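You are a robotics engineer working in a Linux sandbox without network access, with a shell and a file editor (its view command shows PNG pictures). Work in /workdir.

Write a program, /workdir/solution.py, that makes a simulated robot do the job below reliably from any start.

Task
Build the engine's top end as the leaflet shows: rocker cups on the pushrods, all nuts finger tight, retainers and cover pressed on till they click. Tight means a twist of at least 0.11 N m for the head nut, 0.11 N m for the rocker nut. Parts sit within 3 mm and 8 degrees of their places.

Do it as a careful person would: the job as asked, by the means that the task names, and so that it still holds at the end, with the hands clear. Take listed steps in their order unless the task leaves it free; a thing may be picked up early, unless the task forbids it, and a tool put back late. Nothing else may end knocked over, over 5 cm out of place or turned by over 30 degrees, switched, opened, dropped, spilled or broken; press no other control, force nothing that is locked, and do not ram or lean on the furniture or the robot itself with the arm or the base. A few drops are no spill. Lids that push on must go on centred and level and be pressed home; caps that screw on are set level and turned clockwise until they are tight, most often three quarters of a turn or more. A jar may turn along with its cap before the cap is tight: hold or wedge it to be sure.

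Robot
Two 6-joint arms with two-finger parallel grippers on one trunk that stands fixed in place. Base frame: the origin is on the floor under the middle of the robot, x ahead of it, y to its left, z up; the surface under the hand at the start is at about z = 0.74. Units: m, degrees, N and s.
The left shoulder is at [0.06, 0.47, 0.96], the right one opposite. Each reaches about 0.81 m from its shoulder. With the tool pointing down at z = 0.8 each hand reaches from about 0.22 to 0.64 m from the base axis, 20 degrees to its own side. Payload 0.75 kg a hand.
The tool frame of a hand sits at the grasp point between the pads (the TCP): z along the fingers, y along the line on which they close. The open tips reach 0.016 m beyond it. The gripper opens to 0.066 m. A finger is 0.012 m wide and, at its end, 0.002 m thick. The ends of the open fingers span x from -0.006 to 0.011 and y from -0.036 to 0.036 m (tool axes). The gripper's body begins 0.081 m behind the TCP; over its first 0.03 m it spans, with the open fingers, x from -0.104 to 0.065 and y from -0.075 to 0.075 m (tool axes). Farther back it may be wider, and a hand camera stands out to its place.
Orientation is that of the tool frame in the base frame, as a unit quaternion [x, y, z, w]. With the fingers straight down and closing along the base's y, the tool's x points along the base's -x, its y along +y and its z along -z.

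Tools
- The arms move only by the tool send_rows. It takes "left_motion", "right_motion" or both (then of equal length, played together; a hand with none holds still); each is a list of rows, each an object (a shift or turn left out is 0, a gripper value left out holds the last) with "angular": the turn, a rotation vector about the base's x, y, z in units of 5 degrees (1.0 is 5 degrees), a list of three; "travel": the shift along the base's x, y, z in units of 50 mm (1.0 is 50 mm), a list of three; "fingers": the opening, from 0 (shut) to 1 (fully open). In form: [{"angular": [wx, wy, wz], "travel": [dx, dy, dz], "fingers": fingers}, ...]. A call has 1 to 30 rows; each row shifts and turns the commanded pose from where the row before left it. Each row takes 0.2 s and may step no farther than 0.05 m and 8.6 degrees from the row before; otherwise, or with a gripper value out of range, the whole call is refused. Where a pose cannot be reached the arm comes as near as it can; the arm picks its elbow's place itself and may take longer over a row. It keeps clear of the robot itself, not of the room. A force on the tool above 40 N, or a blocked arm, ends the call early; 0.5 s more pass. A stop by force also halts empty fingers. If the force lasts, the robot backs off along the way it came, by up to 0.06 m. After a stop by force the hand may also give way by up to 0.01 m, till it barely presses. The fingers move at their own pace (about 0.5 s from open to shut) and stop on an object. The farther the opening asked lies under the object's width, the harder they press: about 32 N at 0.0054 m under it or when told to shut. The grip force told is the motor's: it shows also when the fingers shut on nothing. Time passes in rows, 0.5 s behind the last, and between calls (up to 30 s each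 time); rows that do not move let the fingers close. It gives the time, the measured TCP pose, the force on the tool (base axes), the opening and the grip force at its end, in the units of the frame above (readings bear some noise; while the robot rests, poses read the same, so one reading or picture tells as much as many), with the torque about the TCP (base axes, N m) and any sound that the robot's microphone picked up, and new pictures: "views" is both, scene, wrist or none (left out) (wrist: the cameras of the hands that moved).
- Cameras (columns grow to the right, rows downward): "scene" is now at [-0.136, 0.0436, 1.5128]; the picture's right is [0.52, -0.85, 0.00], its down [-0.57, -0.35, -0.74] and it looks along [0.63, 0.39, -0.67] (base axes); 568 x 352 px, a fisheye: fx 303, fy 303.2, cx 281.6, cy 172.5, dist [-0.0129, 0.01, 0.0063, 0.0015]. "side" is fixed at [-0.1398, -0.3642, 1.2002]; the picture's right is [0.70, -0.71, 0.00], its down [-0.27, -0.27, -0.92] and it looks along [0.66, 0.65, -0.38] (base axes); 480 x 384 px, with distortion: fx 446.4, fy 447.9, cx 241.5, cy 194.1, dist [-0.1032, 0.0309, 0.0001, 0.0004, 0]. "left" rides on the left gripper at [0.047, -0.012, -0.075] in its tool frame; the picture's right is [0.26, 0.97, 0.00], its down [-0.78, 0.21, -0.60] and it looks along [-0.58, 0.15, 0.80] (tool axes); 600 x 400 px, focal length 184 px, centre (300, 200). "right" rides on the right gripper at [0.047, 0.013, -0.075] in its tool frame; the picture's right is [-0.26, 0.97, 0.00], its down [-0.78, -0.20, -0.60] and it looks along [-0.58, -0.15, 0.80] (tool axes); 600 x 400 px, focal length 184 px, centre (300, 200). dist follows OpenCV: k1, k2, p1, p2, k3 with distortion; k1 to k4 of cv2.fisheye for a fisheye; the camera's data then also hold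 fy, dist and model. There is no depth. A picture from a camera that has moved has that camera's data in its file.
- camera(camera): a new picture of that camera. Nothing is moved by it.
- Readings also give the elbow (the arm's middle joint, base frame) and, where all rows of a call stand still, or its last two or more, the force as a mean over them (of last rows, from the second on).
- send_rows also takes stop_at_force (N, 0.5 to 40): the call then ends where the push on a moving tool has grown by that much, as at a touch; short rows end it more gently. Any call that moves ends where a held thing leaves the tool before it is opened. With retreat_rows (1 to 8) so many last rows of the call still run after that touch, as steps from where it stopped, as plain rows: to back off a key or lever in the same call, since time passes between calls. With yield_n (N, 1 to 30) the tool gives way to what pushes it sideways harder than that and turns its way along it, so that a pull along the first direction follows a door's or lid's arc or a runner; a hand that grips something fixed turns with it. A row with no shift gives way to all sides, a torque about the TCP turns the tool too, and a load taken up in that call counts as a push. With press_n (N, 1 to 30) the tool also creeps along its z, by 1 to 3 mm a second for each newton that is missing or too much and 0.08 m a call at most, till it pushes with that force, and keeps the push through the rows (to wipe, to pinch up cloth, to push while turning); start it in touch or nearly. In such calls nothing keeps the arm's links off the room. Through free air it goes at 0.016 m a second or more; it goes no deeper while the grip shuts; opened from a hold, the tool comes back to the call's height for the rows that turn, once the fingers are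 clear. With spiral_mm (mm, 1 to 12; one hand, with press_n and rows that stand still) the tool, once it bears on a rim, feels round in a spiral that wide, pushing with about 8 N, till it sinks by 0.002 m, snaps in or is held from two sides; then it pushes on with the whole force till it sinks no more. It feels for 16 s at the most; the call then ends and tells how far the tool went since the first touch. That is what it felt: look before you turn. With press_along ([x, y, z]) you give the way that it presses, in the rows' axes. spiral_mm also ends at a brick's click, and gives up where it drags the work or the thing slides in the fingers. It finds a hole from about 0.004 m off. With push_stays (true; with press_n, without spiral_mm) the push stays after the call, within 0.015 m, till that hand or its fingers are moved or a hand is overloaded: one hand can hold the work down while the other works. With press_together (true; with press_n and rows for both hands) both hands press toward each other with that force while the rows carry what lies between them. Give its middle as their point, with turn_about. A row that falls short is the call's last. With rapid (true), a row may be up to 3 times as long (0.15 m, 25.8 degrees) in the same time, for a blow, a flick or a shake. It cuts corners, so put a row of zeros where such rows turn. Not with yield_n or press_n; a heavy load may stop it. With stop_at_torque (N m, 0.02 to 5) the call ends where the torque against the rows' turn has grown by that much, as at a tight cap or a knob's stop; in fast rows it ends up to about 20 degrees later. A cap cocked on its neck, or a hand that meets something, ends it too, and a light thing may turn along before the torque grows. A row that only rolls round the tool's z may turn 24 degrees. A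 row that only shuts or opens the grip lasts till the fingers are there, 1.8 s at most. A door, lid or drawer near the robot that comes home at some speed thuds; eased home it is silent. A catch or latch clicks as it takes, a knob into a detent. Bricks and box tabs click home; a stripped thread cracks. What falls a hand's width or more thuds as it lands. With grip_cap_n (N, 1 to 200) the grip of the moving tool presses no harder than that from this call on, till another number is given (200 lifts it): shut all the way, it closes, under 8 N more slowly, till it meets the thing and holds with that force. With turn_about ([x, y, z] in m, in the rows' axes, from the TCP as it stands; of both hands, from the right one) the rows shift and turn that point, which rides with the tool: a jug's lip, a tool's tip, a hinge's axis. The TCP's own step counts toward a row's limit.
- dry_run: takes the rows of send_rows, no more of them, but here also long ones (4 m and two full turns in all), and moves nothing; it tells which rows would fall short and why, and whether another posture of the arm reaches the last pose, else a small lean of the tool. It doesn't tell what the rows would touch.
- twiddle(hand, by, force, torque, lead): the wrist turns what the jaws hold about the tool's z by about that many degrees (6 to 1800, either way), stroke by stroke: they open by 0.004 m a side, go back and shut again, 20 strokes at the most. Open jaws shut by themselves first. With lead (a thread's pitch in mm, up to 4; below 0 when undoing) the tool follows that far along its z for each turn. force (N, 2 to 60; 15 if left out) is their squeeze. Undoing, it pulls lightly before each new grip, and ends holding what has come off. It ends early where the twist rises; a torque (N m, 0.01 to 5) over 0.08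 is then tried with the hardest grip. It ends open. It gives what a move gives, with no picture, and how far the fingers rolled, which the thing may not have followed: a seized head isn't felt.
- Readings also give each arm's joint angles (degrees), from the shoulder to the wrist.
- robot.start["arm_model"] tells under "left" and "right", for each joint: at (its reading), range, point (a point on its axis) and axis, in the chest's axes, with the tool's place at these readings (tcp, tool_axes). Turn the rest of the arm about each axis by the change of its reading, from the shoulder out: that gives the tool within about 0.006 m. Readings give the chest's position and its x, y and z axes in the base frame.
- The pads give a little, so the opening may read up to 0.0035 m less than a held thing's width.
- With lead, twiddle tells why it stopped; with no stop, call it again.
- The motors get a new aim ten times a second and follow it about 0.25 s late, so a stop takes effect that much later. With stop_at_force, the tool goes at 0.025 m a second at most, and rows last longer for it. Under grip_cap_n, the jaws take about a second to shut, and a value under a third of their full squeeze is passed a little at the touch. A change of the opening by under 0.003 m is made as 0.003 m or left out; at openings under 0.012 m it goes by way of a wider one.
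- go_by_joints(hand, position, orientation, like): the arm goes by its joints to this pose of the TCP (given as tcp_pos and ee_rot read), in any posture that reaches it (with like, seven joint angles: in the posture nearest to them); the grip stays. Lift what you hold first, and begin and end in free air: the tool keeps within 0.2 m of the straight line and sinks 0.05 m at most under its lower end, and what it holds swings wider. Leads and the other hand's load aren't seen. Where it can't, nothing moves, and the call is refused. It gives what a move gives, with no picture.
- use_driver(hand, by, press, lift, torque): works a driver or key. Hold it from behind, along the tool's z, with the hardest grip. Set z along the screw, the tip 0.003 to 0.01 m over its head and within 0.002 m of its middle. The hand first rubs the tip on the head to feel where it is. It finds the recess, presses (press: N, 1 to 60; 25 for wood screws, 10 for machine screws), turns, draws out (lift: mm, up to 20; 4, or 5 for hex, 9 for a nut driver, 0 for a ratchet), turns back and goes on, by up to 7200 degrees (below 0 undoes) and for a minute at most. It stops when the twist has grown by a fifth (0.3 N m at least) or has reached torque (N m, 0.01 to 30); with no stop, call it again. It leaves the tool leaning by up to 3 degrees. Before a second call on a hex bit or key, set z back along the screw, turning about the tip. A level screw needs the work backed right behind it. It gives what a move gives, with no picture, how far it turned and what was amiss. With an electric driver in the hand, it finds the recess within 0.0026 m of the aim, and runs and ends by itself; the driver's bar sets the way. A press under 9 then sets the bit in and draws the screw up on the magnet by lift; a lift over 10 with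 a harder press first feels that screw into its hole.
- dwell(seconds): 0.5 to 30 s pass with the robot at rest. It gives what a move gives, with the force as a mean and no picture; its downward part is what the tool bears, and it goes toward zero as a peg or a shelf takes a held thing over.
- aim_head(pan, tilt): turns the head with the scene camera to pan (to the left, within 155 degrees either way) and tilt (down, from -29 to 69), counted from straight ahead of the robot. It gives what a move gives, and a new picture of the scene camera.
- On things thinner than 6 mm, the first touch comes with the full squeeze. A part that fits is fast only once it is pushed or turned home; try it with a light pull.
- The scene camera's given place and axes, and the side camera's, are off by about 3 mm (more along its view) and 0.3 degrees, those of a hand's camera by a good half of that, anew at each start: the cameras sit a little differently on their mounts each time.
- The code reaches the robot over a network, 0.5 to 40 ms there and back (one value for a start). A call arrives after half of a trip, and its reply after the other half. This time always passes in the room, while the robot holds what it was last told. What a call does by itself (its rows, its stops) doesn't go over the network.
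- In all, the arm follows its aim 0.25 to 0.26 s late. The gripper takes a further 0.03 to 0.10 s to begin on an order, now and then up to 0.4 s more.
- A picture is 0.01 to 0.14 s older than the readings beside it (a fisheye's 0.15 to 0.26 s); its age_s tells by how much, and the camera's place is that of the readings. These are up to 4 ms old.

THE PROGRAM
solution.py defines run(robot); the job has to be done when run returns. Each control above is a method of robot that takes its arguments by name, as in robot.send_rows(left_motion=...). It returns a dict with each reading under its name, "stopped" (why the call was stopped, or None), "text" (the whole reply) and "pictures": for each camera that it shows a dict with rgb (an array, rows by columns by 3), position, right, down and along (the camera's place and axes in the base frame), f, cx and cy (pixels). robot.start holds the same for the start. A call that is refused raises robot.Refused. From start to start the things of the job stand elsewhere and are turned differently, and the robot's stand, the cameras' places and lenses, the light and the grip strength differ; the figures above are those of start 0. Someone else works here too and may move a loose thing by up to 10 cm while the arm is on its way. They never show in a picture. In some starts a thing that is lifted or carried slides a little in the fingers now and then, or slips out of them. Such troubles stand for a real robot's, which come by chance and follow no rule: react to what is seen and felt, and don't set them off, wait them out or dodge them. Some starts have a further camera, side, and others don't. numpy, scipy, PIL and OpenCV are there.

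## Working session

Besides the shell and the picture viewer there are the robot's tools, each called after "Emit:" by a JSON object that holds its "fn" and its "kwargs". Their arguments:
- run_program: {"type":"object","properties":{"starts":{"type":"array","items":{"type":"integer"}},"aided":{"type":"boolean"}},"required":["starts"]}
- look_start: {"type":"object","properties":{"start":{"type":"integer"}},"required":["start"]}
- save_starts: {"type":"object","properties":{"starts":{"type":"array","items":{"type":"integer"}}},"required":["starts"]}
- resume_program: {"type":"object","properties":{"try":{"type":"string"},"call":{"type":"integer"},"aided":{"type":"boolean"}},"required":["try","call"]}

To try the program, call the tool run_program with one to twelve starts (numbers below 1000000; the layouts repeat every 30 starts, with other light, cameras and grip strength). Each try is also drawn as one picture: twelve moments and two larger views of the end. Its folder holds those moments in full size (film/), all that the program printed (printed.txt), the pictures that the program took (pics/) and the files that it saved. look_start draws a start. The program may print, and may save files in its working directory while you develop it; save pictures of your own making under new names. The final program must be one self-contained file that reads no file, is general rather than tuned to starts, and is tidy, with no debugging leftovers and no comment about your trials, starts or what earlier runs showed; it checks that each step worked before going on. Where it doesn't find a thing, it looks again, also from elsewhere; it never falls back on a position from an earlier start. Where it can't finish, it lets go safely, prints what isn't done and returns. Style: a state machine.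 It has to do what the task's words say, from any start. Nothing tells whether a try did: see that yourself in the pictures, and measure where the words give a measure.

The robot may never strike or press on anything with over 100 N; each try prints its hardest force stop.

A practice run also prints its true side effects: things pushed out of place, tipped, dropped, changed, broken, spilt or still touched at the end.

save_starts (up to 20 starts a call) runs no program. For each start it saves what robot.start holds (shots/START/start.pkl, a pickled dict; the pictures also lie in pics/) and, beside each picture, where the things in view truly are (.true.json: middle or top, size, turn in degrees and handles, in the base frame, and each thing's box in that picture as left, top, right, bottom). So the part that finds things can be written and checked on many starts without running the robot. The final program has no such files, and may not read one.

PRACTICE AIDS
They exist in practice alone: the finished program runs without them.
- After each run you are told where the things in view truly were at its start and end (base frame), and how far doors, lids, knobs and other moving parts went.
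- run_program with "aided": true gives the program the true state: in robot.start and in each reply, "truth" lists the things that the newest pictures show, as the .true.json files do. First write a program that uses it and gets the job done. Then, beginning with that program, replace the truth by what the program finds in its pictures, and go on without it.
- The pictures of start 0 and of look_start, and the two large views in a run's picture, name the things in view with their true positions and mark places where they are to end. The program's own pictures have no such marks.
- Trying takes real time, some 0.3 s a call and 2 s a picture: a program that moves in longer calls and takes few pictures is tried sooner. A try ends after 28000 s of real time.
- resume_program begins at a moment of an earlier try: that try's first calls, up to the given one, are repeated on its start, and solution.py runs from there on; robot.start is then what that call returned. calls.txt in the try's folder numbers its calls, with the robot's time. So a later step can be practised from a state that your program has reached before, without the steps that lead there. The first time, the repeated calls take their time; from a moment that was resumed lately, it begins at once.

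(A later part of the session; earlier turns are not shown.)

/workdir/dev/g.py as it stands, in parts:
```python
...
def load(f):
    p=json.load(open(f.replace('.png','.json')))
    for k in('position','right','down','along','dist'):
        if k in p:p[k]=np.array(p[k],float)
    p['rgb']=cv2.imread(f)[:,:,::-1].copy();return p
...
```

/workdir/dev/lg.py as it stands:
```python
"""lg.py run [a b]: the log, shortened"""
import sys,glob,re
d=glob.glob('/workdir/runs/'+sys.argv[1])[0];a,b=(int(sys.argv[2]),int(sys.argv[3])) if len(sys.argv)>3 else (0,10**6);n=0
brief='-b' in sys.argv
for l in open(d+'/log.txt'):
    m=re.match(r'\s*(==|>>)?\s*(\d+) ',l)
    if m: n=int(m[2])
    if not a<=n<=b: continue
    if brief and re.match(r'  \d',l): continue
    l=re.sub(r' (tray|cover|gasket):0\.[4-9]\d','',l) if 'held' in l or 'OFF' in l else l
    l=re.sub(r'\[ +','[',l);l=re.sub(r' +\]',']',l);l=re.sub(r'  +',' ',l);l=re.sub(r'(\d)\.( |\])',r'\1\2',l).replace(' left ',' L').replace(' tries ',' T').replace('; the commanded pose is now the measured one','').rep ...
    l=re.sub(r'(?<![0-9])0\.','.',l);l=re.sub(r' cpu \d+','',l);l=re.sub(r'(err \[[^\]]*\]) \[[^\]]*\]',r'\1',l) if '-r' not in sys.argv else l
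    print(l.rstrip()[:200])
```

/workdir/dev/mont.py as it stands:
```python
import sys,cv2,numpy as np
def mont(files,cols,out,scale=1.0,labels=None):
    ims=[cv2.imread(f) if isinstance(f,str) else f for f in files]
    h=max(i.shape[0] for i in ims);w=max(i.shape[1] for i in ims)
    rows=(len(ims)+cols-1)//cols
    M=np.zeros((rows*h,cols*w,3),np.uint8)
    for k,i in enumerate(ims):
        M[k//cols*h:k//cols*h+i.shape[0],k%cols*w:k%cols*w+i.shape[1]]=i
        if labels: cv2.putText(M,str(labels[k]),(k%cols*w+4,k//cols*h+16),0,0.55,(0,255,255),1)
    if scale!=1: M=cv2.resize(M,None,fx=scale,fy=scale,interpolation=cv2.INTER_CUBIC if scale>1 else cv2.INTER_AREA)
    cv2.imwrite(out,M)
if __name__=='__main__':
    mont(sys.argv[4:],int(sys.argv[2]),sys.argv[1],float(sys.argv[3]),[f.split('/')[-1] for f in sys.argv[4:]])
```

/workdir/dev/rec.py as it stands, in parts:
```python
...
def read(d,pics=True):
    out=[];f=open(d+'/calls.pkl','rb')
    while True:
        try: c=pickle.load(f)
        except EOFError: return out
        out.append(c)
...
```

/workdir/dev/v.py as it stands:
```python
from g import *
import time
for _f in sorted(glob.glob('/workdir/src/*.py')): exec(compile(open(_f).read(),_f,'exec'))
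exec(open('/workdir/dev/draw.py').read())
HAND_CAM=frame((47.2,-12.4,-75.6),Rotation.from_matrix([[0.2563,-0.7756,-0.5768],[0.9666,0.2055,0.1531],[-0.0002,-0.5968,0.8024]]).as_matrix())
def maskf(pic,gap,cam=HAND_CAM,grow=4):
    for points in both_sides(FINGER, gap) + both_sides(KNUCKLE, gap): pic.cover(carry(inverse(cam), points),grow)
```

Emit:
{"fn": "run_program", "kwargs": {"starts": [1,2,3,4], "aided": true}}

```text
start 1: the program ran to its end; ended at 1064 s after 462 calls; force stops 0; side effects: none; picture: runs/044_start1/film.png
truly, at the start (base frame, m): copper head gasket middle [0.357, 0.589, 0.755], turned -86.0 degrees; cylinder head middle [0.526, 0.541, 0.784], turned -101.0 degrees; valve spring middle [0.522, 0.093, 0.761], turned -116.0 degrees; engine pushrod middle [0.523, -0.041, 0.805], turned -116.0 degrees; rocker arm middle [0.448, 0.007, 0.757], turned -116.0 degrees; valve spring middle [0.5, 0.049, 0.761], turned -116.0 degrees; engine pushrod middle [0.499, -0.09, 0.805], turned -116.0 degrees; rocker arm middle [0.429, -0.034, 0.757], turned -116.0 degrees; head nut middle [0.414, 0.146, 0.761], turned -116.0 degrees; head nut middle [0.389, 0.094, 0.761], turned -116.0 degrees; head nut middle [0.363, 0.042, 0.761], turned -116.0 degrees; head nut middle [0.338, -0.01, 0.761], turned -116.0 degrees; spring retainer middle [0.468, 0.12, 0.754], turned -116.0 degrees; rocker nut middle [0.436, -0.084, 0.757], turned -116.0 degrees; spring retainer middle [0.446, 0.075, 0.754], turned -116.0 degrees; rocker nut middle [0.382, -0.057, 0.757], turned -116.0 degrees
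truly, at the end (base frame, m): copper head gasket middle [0.454, 0.341, 0.823], turned -90.0 degrees; cylinder head middle [0.45, 0.34, 0.868], turned -90.0 degrees; valve spring middle [0.43, 0.361, 0.871], turned -110.0 degrees; engine pushrod middle [0.578, 0.066, 0.76], turned -29.0 degrees; rocker arm middle [0.448, 0.007, 0.757], turned -116.0 degrees; valve spring middle [0.43, 0.318, 0.871], turned -97.0 degrees; engine pushrod middle [0.481, 0.32, 0.841], turned 170.0 degrees; rocker arm middle [0.428, -0.033, 0.757], turned -116.0 degrees; head nut middle [0.412, 0.394, 0.865], turned -92.0 degrees; head nut middle [0.388, 0.094, 0.761], turned -116.0 degrees; head nut middle [0.362, 0.042, 0.761], turned -116.0 degrees; head nut middle [0.337, -0.01, 0.761], turned -116.0 degrees; spring retainer middle [0.43, 0.361, 0.886], turned -95.0 degrees; rocker nut middle [0.435, -0.083, 0.757], turned -116.0 degrees; spring retainer middle [0.43, 0.319, 0.886], turned -93.0 degrees; rocker nut middle [0.381, -0.057, 0.757], turned -116.0 degrees
dowel      ok n11+31 T2 0.55/0 0.31/90 0.30/91 0.65/0
dowel      ok n42+27 T2 0.69/0 0.31/89 0.34/90 0.53/0
gasket     ok n69+33 T2 1.24/0 1.23/0
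head       ok n102+18 T0 
head nut   ok n120+63 T2 0.78/1 0.72/1
spring     ok n183+74 T10 0.67/89 0.70/89 set 0.61/91 set [regrip: a pose is out of reach] set [regrip: a pose is out of reach] set [regrip: a pose is out of reach] set 0.79/2
spring     ok n257+45 T3 0.69/90 0.72/92 set 0.65/4
retainer   ok n302+34 T2 1.18/0 1.14/1
retainer   ok n336+35 T2 1.09/0 1.10/1
pushrod    FAIL n371+53 T16 0.59/89 0.62/91 [approach: there is no way to grip the pu] [approach: there is no way to grip the pu] [approach: there is no way to grip the pu] [approach: there is no way to grip the pu] [approach: there is no way to grip the pu]
pushrod    ok n424+36 T2 0.55/1 0.50/1

start 2: the program crashed; ended at 570 s after 251 calls; force stops 0; side effects: none; picture: runs/044_start2/film.png
truly, at the start (base frame, m): locating dowel middle [0.512, 0.155, 0.76], turned -108.0 degrees; locating dowel middle [0.496, 0.108, 0.76], turned -108.0 degrees; copper head gasket middle [0.33, 0.576, 0.755], turned -113.0 degrees; cylinder head middle [0.505, 0.534, 0.784], turned -65.0 degrees; valve spring middle [0.455, 0.174, 0.761], turned -108.0 degrees; engine pushrod middle [0.474, 0.041, 0.805], turned -108.0 degrees; rocker arm middle [0.394, 0.078, 0.757], turned -108.0 degrees; valve spring middle [0.439, 0.127, 0.761], turned -108.0 degrees; engine pushrod middle [0.457, -0.011, 0.805], turned -108.0 degrees; rocker arm middle [0.38, 0.036, 0.757], turned -108.0 degrees; head nut middle [0.341, 0.211, 0.761], turned -108.0 degrees; head nut middle [0.323, 0.156, 0.761], turned -108.0 degrees; head nut middle [0.305, 0.101, 0.761], turned -108.0 degrees; head nut middle [0.287, 0.046, 0.761], turned -108.0 degrees; spring retainer middle [0.398, 0.193, 0.754], turned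 -108.0 degrees; rocker nut middle [0.393, -0.013, 0.757], turned -108.0 degrees
truly, at the end (base frame, m): locating dowel middle [0.512, 0.149, 0.76], turned -113.0 degrees; locating dowel middle [0.495, 0.141, 0.767], turned -94.0 degrees; copper head gasket middle [0.456, 0.34, 0.823], turned -90.0 degrees; cylinder head middle [0.451, 0.34, 0.868], turned -90.0 degrees; valve spring middle [0.475, 0.166, 0.76], turned -117.0 degrees; engine pushrod middle [0.472, 0.036, 0.805], turned -107.0 degrees; rocker arm middle [0.392, 0.075, 0.757], turned -109.0 degrees; valve spring middle [0.439, 0.122, 0.761], turned -109.0 degrees; engine pushrod middle [0.454, -0.016, 0.805], turned -107.0 degrees; rocker arm middle [0.377, 0.032, 0.757], turned -109.0 degrees; head nut middle [0.412, 0.394, 0.865], turned -29.0 degrees; head nut middle [0.322, 0.154, 0.761], turned -109.0 degrees; head nut middle [0.304, 0.099, 0.761], turned -109.0 degrees; head nut middle [0.285, 0.045, 0.761], turned -109.0 degrees; spring retainer middle [0.398, 0.189, 0.754], turned -109.0 degrees; rocker nut middle [0.39, -0.017, 0.757], turned -109.0 degrees
he do] [approach: there is no way to grip the do] [approach: there is no way to gri
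dowel      FAIL n72+54 T16 0.65/0 0.39/90 0.65/0 0.37/90 0.75/0 0.35/90 [approach: there is no way to grip the do] [approach: there is no way to grip the do] [approach: there is no way to grip the do] [approach: there is no way to grip the do] [approach: th
gasket     ok n126+29 T2 1.21/0 1.19/0
head       ok n155+17 T0 
head nut   ok n172+65 T2 0.70/0 0.62/0
Traceback (most recent call last):
  File "/workdir/dev/x19.py", line 25, in run
    go(b,lambda b:b.state in('finish','report') or b.state=='next' and b.job is j and j not in b.jobs)
    ~~^^^^^^^^^^^^^^^^^^^^^^^^^^^^^^^^^^^^^^^^^^^^^^^^^^^^^^^^^^^^^^^^^^^^^^^^^^^^^^^^^^^^^^^^^^^^^^^^
  File "/workdir/dev/h.py", line 129, in go
    b.step()
    ~~~~~~^^
  File "/workdir/src/k_work.py", line 64, in step
    self.state = getattr(self, self.state)()
                 ~~~~~~~~~~~~~~~~~~~~~~~~~^^
  File "/workdir/src/k_work.py", line 229, in search
    self.scout.find_again(thing, around, job.home, job.refuted)
    ~~~~~~~~~~~~~~~~~~~~~^^^^^^^^^^^^^^^^^^^^^^^^^^^^^^^^^^^^^^
  File "/workdir/src/i_survey.py", line 125, in find_again
    if self.look_close(thing, pose, home):
       ~~~~~~~~~~~~~~~^^^^^^^^^^^^^^^^^^^
  File "/workdir/src/i_survey.py", line 108, in look_close
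    pose, score = Scene(self.world, self.hand.picture, thing, place).find(25 + kind.size / 3, home)
                  ~~~~~^^^^^^^^^^^^^^^^^^^^^^^^^^^^^^^^^^^^^^^^^^^^^
  File "/workdir/src/g_find.py", line 70, in __init__
    self.stain = self.picture.stain(self.kind, seen[self.in_view & (self.places[:, 2] == TABLE)][::7])
                 ~~~~~~~~~~~~~~~~~~^^^^^^^^^^^^^^^^^^^^^^^^^^^^^^^^^^^^^^^^^^^^^^^^^^^^^^^^^^^^^^^^^^^
  File "/workdir/src/d_vision.py", line 200, in stain
    blue = self.balanced(table) @ (0.385, 0, 0.923)
           ~~~~~~~~~~~~~^^^^^^^
  File "/workdir/src/d_vision.py", line 185, in balanced
    seen = sample(tint, pixels[self.is_free(pixels)][:, None])[:, 0]
           ~~~~~~^^^^^^^^^^^^^^^^^^^^^^^^^^^^^^^^^^^^^^^^^^^^^
  File "/workdir/src/d_vision.py", line 20, in sample
    grid = np.ascontiguousarray(where, np.float32).reshape(len(where), -1, 2)
ValueError: cannot reshape array of size 0 into shape (0,newaxis,2)

start 3: the program crashed; ended at 1094 s after 455 calls; force stops 0; side effects: none; picture: runs/044_start3/film.png
truly, at the start (base frame, m): locating dowel middle [0.547, 0.152, 0.76], turned -83.0 degrees; locating dowel middle [0.553, 0.103, 0.76], turned -83.0 degrees; copper head gasket middle [0.433, 0.564, 0.755], turned -105.0 degrees; cylinder head middle [0.593, 0.566, 0.784], turned -87.0 degrees; valve spring middle [0.487, 0.145, 0.761], turned -83.0 degrees; engine pushrod middle [0.561, 0.033, 0.805], turned -83.0 degrees; rocker arm middle [0.473, 0.033, 0.757], turned -83.0 degrees; valve spring middle [0.493, 0.095, 0.761], turned -83.0 degrees; engine pushrod middle [0.568, -0.021, 0.805], turned -83.0 degrees; rocker arm middle [0.478, -0.012, 0.757], turned -83.0 degrees; head nut middle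 [0.368, 0.131, 0.761], turned -83.0 degrees; head nut middle [0.375, 0.073, 0.761], turned -83.0 degrees; head nut middle [0.382, 0.016, 0.761], turned -83.0 degrees; head nut middle [0.389, -0.042, 0.761], turned -83.0 degrees; spring retainer middle [0.428, 0.138, 0.754], turned -83.0 degrees; rocker nut middle [0.511, -0.05, 0.757], turned -83.0 degrees
truly, at the end (base frame, m): locating dowel middle [0.495, 0.394, 0.824], turned 37.0 degrees; locating dowel middle [0.484, 0.189, 0.745], turned 61.0 degrees; copper head gasket middle [0.504, 0.341, 0.823], turned -90.0 degrees; cylinder head middle [0.501, 0.341, 0.868], turned -90.0 degrees; valve spring middle [0.481, 0.362, 0.871], turned 13.0 degrees; engine pushrod middle [0.567, 0.064, 0.753], turned -81.0 degrees; rocker arm middle [0.473, 0.033, 0.757], turned -83.0 degrees; valve spring middle [0.482, 0.32, 0.871], turned 25.0 degrees; engine pushrod middle [0.622, -0.006, 0.768], turned -69.0 degrees; rocker arm middle [0.478, -0.012, 0.757], turned -83.0 degrees; head nut middle [0.462, 0.394, 0.865], turned -88.0 degrees; head nut middle [0.375, 0.073, 0.761], turned -83.0 degrees; head nut middle [0.382, 0.016, 0.761], turned -83.0 degrees; head nut middle [0.389, -0.042, 0.761], turned -83.0 degrees; spring retainer middle [0.481, 0.362, 0.886], turned -54.0 degrees; rocker nut middle [0.511, -0.05, 0.757], turned -83.0 degrees
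dowel      ok n11+63 T5 0.36/89 0.43/89 set 0.47/89 set 0.28/88 0.74/0 0.77/0
dowel      FAIL n74+56 T16 0.55/90 0.52/89 [approach: there is no way to grip the do] [approach: there is no way to grip the do] [approach: there is no way to grip the do] [approach: there is no way to grip the do] [approach: there is no way to grip the do]
gasket     ok n130+28 T2 1.26/0 1.26/0
head       ok n158+23 T0 
head nut   ok n181+61 T2 0.72/1 0.79/0
spring     ok n242+47 T3 0.64/90 0.38/91 set 0.62/2
spring     ok n289+57 T4 0.65/89 0.34/89 set 0.36/90 set 0.60/3
retainer   ok n346+30 T2 0.95/0 0.86/1
retainer   ok n376+30 T2 1.15/0 1.01/0
pushrod    FAIL n406+33 T16 0.67/90 0.64/90 [carry: the arm's way is barred] [recover: a pose is out of reach] [recover: a pose is out of reach] [recover: a pose is out of reach] [recover: a pose is out of reach] [recover: a pose is out of reach] [recover: a
Traceback (most recent call last):
  File "/workdir/dev/x19.py", line 25, in run
    go(b,lambda b:b.state in('finish','report') or b.state=='next' and b.job is j and j not in b.jobs)
    ~~^^^^^^^^^^^^^^^^^^^^^^^^^^^^^^^^^^^^^^^^^^^^^^^^^^^^^^^^^^^^^^^^^^^^^^^^^^^^^^^^^^^^^^^^^^^^^^^^
  File "/workdir/dev/h.py", line 129, in go
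    b.step()
    ~~~~~~^^
  File "/workdir/src/k_work.py", line 64, in step
    self.state = getattr(self, self.state)()
                 ~~~~~~~~~~~~~~~~~~~~~~~~~^^
  File "/workdir/src/k_work.py", line 518, in recover
    return "regrip" if not self.grip.serves or job.tries % 3 == 0 and not job.kind.tints else "carry"
                           ^^^^^^^^^^^^^^^^
AttributeError: 'NoneType' object has no attribute 'serves'

start 4: the program ran to its end; ended at 1152 s after 514 calls; force stops 0; side effects: none; picture: runs/044_start4/film.png
truly, at the start (base frame, m): locating dowel middle [0.513, 0.194, 0.76], turned -93.0 degrees; locating dowel middle [0.51, 0.144, 0.76], turned -93.0 degrees; copper head gasket middle [0.322, 0.485, 0.755], turned -121.0 degrees; cylinder head middle [0.529, 0.512, 0.784], turned -83.0 degrees; valve spring middle [0.453, 0.197, 0.761], turned -93.0 degrees; engine pushrod middle [0.507, 0.075, 0.805], turned -93.0 degrees; rocker arm middle [0.419, 0.089, 0.757], turned -93.0 degrees; valve spring middle [0.45, 0.147, 0.761], turned -93.0 degrees; engine pushrod middle [0.504, 0.02, 0.805], turned -93.0 degrees; rocker arm middle [0.417, 0.044, 0.757], turned -93.0 degrees; head nut middle [0.333, 0.204, 0.761], turned -93.0 degrees; head nut middle [0.33, 0.146, 0.761], turned -93.0 degrees; head nut middle [0.327, 0.088, 0.761], turned -93.0 degrees; head nut middle [0.324, 0.03, 0.761], turned -93.0 degrees; spring retainer middle [0.393, 0.2, 0.754], turned -93.0 degrees; rocker nut middle [0.443, 0.001, 0.757], turned -93.0 degrees
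truly, at the end (base frame, m): locating dowel middle [0.445, 0.394, 0.824], turned -108.0 degrees; locating dowel middle [0.453, 0.24, 0.745], turned 75.0 degrees; copper head gasket middle [0.454, 0.34, 0.823], turned -90.0 degrees; cylinder head middle [0.451, 0.34, 0.868], turned -90.0 degrees; valve spring middle [0.431, 0.361, 0.871], turned 0.0 degrees; engine pushrod middle [0.555, 0.523, 0.743], turned -148.0 degrees; rocker arm middle [0.424, 0.089, 0.757], turned -93.0 degrees; valve spring middle [0.431, 0.318, 0.871], turned -54.0 degrees; engine pushrod middle [0.524, 0.149, 0.76], turned 138.0 degrees; rocker arm middle [0.422, 0.044, 0.757], turned -94.0 degrees; head nut middle [0.412, 0.394, 0.865], turned -89.0 degrees; head nut middle [0.336, 0.147, 0.761], turned -94.0 degrees; head nut middle [0.332, 0.089, 0.761], turned -94.0 degrees; head nut middle [0.328, 0.031, 0.761], turned -93.0 degrees; spring retainer middle [0.431, 0.361, 0.886], turned -161.0 degrees; rocker nut middle [0.447, 0.001, 0.757], turned -93.0 degrees
dowel      ok n11+28 T3 0.49/0 0.38/0
dowel      FAIL n39+62 T16 0.46/89 0.29/90 0.42/89 0.37/89 [approach: there is no way to grip the do] [approach: there is no way to grip the do] [approach: there is no way to grip the do] [approach: there is no way to grip the do] [approach: there is no way
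gasket     ok n101+28 T2 1.21/0 1.14/0
head       ok n129+21 T0 
head nut   ok n150+62 T2 0.74/1 0.64/1
spring     ok n212+62 T6 0.62/90 0.52/87 set 0.51/90 set [regrip: a pose is out of reach] set 0.74/3
spring     ok n274+29 T2 0.75/2 0.85/0
retainer   ok n303+47 T2 1.20/0 1.20/0
retainer   ok n350+39 T3 1.12/0 1.09/1 0.99/0 0.80/1
pushrod    FAIL n389+63 T16 0.70/90 0.81/90 set 0.64/89 [approach: there is no way to grip the pu] [approach: there is no way to grip the pu] [approach: there is no way to grip the pu] [approach: there is no way to grip the pu] [approach: there is no way to 
pushrod    FAIL n452+61 T16 0.62/90 0.34/90 [grasp: the fingers missed the pushrod] [approach: there is no way to grip the pu] [approach: there is no way to grip the pu] [approach: there is no way to grip the pu] [approach: there is no way to grip the pu] [a
```

```bash
cd /workdir; for s in 1 2 3 4; do echo S$s; awk '/^== /{st=$0} /no way to grip|out of reach$|barred|missed/{k=$0; if(k!=p) print st" :: "$0; p=k} /found|spot/{p=""}' runs/044_start$s/log.txt | cut -c1-150 | head -12; done; cd dev; python3 - <<'E'
import pickle,glob,cv2,numpy as np,re
from mont import mont
ims=[];N=[]
for s in '1234':
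    d='/workdir/runs/044_start'+s;prev=None;n=0;fresh=False
    for l in open(d+'/log.txt'):
        m=re.match(r'== (\d+)',l)
        if m: n=int(m[1])
        if 'found' in l: fresh=True
        if 'no way to grip' in l and fresh:
            fresh=False
            k=max(h for h in (int(f[-8:-4]) for f in glob.glob(d+'/ov_*.pkl')) if h<=n)
            uv,names,png=pickle.load(open(d+'/ov_%04d.pkl'%k,'rb'));im=cv2.imdecode(png,1)
            im=(255*(im/255.)**.8).astype(np.uint8)
            ims.append(cv2.rotate(cv2.resize(im[20:260,130:450],None,fx=1.0,fy=1.0),cv2.ROTATE_180));N.append('%s:%d'%(s,n))
mont(ims,4,'/workdir/tmp/m.png',1,N)
E
```

```text
S1
== 221 regrip spring left 11 tries 3 cpu 11 :: !! regrip: a pose is out of reach
== 225 regrip spring left 11 tries 5 cpu 14 :: !! regrip: a pose is out of reach
== 228 regrip spring left 11 tries 7 cpu 16 :: !! regrip: a pose is out of reach
== 385 approach pushrod left 7 tries 2 cpu 4 :: !! approach: there is no way to grip the pushrod
S2
== 31 grasp dowel left 16 tries 3 cpu 8 :: !! grasp: the fingers missed the dowel
== 39 approach dowel left 16 tries 4 cpu 8 :: !! approach: there is no way to grip the dowel
== 93 approach dowel left 15 tries 4 cpu 8 :: !! approach: there is no way to grip the dowel
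S3
== 91 approach dowel left 15 tries 2 cpu 4 :: !! approach: there is no way to grip the dowel
== 425 carry pushrod left 7 tries 2 cpu 7 :: !! carry: the arm's way is barred
== 425 recover pushrod left 7 tries 3 cpu 7 :: !! recover: a pose is out of reach
== 438 give_up pushrod left 7 tries 16 cpu 7 :: !! give_up: a pose is out of reach
== 453 approach pushrod left 1 tries 2 cpu 4 :: !! approach: there is no way to grip the pushrod
S4
== 62 approach dowel left 15 tries 2 cpu 7 :: !! approach: there is no way to grip the dowel
== 245 regrip spring left 11 tries 3 cpu 11 :: !! regrip: a pose is out of reach
== 416 approach pushrod left 7 tries 3 cpu 77 :: !! approach: there is no way to grip the pushrod
== 469 grasp pushrod left 1 tries 2 cpu 6 :: !! grasp: the fingers missed the pushrod
== 477 approach pushrod left 1 tries 3 cpu 7 :: !! approach: there is no way to grip the pushrod
```

View /workdir/tmp/m.png

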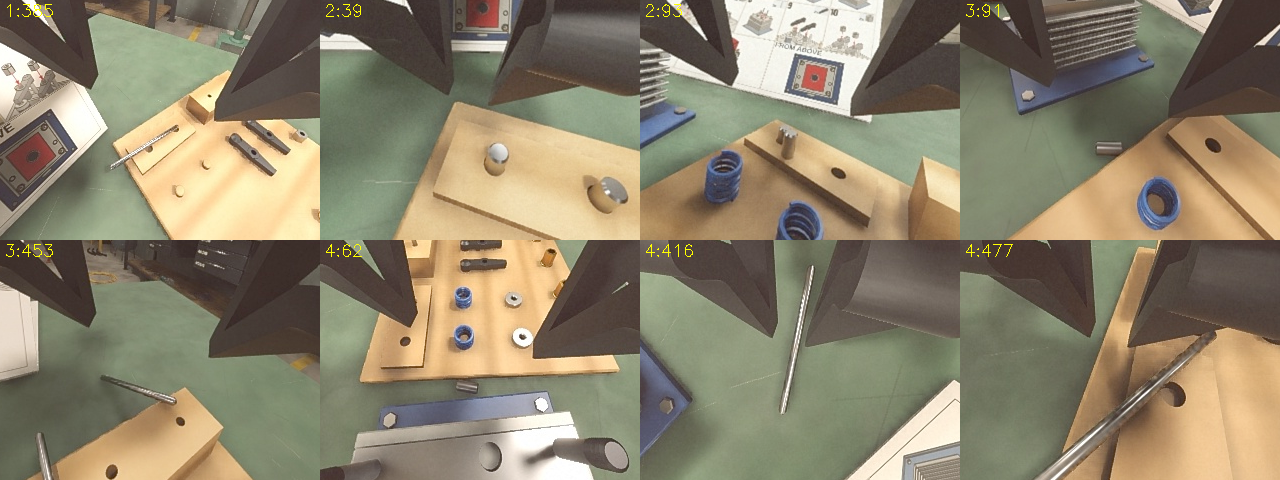

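```bash
cd /workdir; python3 dev/lg.py 044_start3 417 427 | cut -c1-190; python3 dev/lg.py 044_start1 219 226 | cut -c1-150;  python3 dev/lg.py 044_start4 400 416 | grep -vE "line|fingers" | cut -c1-150
```

```text
 417 t1020 line err [-1.1 1.2 -.1] F[0 0 -2] gap 19.9/0N tray:.71 pushrod:.11
== 417 search pushrod L7 T1
 418 t1022 travel err [-.1 -0 -.5] F[2 0 1] gap 65.4/0N block:.75 tray:.72 pushrod:.10
 found .67 [473.9 122.1 761.2] [82.7 42.6 42.4] lean 90 2s
 419 t1026 travel err [-.1 -.3 .5] F[4 -4 0] gap 65.4/0N block:.73 tray:.70 pushrod:.67
 found .64 [473.4 123 761.4] [83 42.5 42.2] lean 90 1s
== 419 approach pushrod L7 T2
 421 t1037 travel err [-1 .9 -1.3] F[0 0 1] gap 17.3/0N tray:.68 pushrod:.63
 SideGrip yaw 0 tilt -32 rake 0 [41 38 90 -8 20 -168] [564.1 57.6 763.9] [-86.2 -43.9 40.9]
== 421 grasp pushrod L7 T2
 422 t1039 line err [.4 -1.1 .3] F[-2 2 1] gap 17.3/0N tray:.63 pushrod:.61
 423 t1041 line err [0 -.5 -.5] F[0 1 2] gap 17.3/0N tray:.61 pushrod:.54
 424 t1042 fingers F[1 -1 4] gap 4.6/32N
== 424 lift pushrod L7 T2
 425 t1046 line err [-.9 1.1 -1.1] F[-1 0 -2] gap 4.6/33N pushrod:.83 held [63.3 -.2 41.5] 65
== 425 carry pushrod L7 T2
!! carry: the arm's way is barred
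== 425 recover pushrod L7 T3
!! recover: a pose is out of reach
== 426 recover pushrod L7 T4
!! recover: a pose is out of reach
== 427 recover pushrod L7 T5
!! recover: a pose is out of reach
 219 t562 line err [1.1 -.4 1.9] F[0 -1 4] gap 30.0/0N cover:.86 spring:.49
 220 t563 fingers F[1 -1 6] gap 18.8/33N
== 220 lift spring L11 T3
 221 t565 line err [-1.5 -.1 .5] F[4 0 -2] gap 18.8/33N spring:.57 held [15.8 0 20.6] 58
== 221 regrip spring L11 T3
 spot tool lean 46 part lean 13 settles [512 522 739] [0 0 90] 2s
 223 t579 travel err [1 -3.4 .5] F[0 -1 2] gap 18.8/33N spring:.61 held [15.9 .1 20.2] 59
!! regrip: a pose is out of reach
== 223 recover spring L11 T5
 225 t582 line err [-.7 -.6 1] F[2 0 -3] gap 18.8/33N spring:.63 held [16 .2 20] 59
== 225 regrip spring L11 T5
 spot tool lean 46 part lean 13 settles [512 522 739] [0 0 90] 2s
 226 t586 travel err [2.3 -.9 2.2] F[-1 0 2] gap 18.8/34N spring:.64 held [16 .2 19.8] 59
!! regrip: a pose is out of reach
== 226 recover spring L11 T7
== 400 search pushrod L7 T1
 401 t938 travel err [1.2 -1.1 -.4] F[-5 5 -1] gap 65.9/0N block:.76 tray:.73 pushrod:.14
 found .70 [403.4 155.5 754.3] [83.3 41.5 41.2] lean 90 1s
 402 t943 travel err [-.2 .1 -1.6] F[5 -2 0] gap 65.9/0N block:.76 tray:.73 pushrod:.65
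 found .81 [386.5 168.6 754.2] [83.1 41.3 41.2] lean 90 0s
== 402 approach pushrod L7 T2
 403 t946 travel err [-.3 .6 .6] F[3 -4 -1] gap 17.2/0N block:.79 tray:.70 pushrod:.78
 SideGrip yaw 180 tilt 0 rake 0 [41 34 91 5 56 5] [473.7 102.6 754.8] [-82.4 -40.8 41.3]
== 403 grasp pushrod L7 T2
== 406 lift pushrod L7 T2
== 407 regrip pushrod L7 T2
 spot tool lean 1 part lean 90 settles [587.5 474.4 742.9] [-87.8 -23.5 23.5] 69s
 409 t992 travel err [-0 1.9 -.4] F[0 0 0] gap 4.7/33N pushrod:.68 held [-93 -2.2 14.2] 89
 414 t1002 travel err [-.5 -.2 -3.4] F[1 0 -2] gap 65.5/0N block:.59 tray:.56 pushrod:.66
 found .64 [531.9 569.1 742.8] [87.4 24.2 24.3] lean 90 0s
== 414 approach pushrod L7 T3
 416 t1013 travel err [.7 -2.3 0] F[2 0 0] gap 17.5/0N block:.74 pushrod:.78
 SideGrip yaw 0 tilt -36 rake 0 [-24 40 92 52 54 68] [588.2 474 730.9] [-82.7 -22.7 24.9]
== 416 approach pushrod L7 T3
!! approach: there is no way to grip the pushrod
== 416 recover pushrod L7 T4
```

```bash
cd /workdir; python3 dev/lg.py 044_start1 205 214 | cut -c1-140; python3 dev/lg.py 044_start3 310 319 | cut -c1-140; cd dev; python3 - <<'E'
from h import *
for d,a,b in(('044_start1',207,214),('044_start3',312,319)):
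    c=read('/workdir/runs/'+d)
    for n in range(a,b):
        t=[(t['centre'],t.get('tilt')) for t in c[n][2].get('truth',[]) if t['name']=='valve spring' and t['centre'][1]>.42]
        if t: print(n,t)
E
```

```text
 206 t526 travel err [-1.7 1.7 -.8] F[0 0 2] gap 21.2/33N spring:.45 held [2.2 11 9.7] 90
 207 t529 line err [2.4 0 1.5] F[-3 0 1] gap 21.2/33N spring:.39 held [2.2 11 9.7] 90
 208 t530 line err [-.5 -.1 -.3] F[2 1 4] gap 21.2/33N spring:.33 held [2.2 11 9.7] 90
 209 t533 fingers F[-1 1 0] gap 28.0/0N
 210 t536 line err [2.1 .3 2.1] F[-1 1 -2] gap 28.0/0N
 211 t537 line err [1.3 .5 1.1] F[0 0 -2] gap 28.0/0N cover:.73 spring:.74
 212 t542 travel err [2.1 -1.2 .2] F[-3 0 0] gap 66.0/0N spring:.56
 found .61 [460.5 552 749.7] [82.3 47.2 46] lean 91 0s
== 212 approach spring L11 T3
 214 t554 travel err [.1 .4 -.7] F[1 0 2] gap 30.0/0N cover:.90 spring:.68
 SideGrip yaw 0 tilt -36 rake 0 [-2 48 72 -17 92 -27] [460.2 552.6 749.5] [82.7 50.1 47.8]
== 214 grasp spring L11 T3
 310 t783 line err [-.2 -0 -1.2] F[-1 0 -1] gap 18.7/33N spring:.33 held [3.9 -11 12.1] 90
== 310 regrip spring L10 T2
 spot tool lean 0 part lean 90 settles [365.8 119.9 760.2] [13.3 -108 -100.2] 3s
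 311 t791 travel err [.3 .7 -1.3] F[1 0 1] gap 18.7/34N block:.69 spring:.26 held [3.9 -11 12.1] 90
 312 t794 line err [.3 .7 .6] F[0 -1 5] gap 18.7/32N block:.67 spring:.28 held [3.9 -11 12.1] 90
 313 t796 fingers F[-1 0 -1] gap 25.6/0N
 314 t798 line err [.3 .4 .1] F[0 1 -2] gap 25.6/0N
 315 t799 line err [.4 -.8 -.5] F[0 1 -1] gap 25.6/0N block:.63 tray:.62 spring:.39
 316 t805 travel err [-.4 0 -.3] F[2 -2 -2] gap 65.7/0N block:.67 tray:.58 spring:.26
 found .36 [350.7 122.5 760.4] [44.3 98.7 98.6] lean 90 0s
== 316 approach spring L10 T3
 318 t813 travel err [.4 -1 .8] F[0 0 1] gap 30.7/0N tray:.72 spring:.43
 SideGrip yaw 0 tilt -28 rake 0 [62 36 90 -31 64 -60] [370.5 134.3 760.3] [-51.5 -91.4 91.7]
== 318 grasp spring L10 T3
 319 t815 line err [-.4 .3 .1] F[0 0 1] gap 30.7/0N tray:.66 spring:.31
207 [([0.471, 0.55, 0.751], 91)]
208 [([0.469, 0.55, 0.75], 90)]
209 [([0.468, 0.55, 0.75], 90)]
210 [([0.468, 0.55, 0.75], 90)]
211 [([0.468, 0.55, 0.75], 90)]
212 [([0.468, 0.55, 0.75], 90)]
213 [([0.468, 0.55, 0.75], 90)]
```

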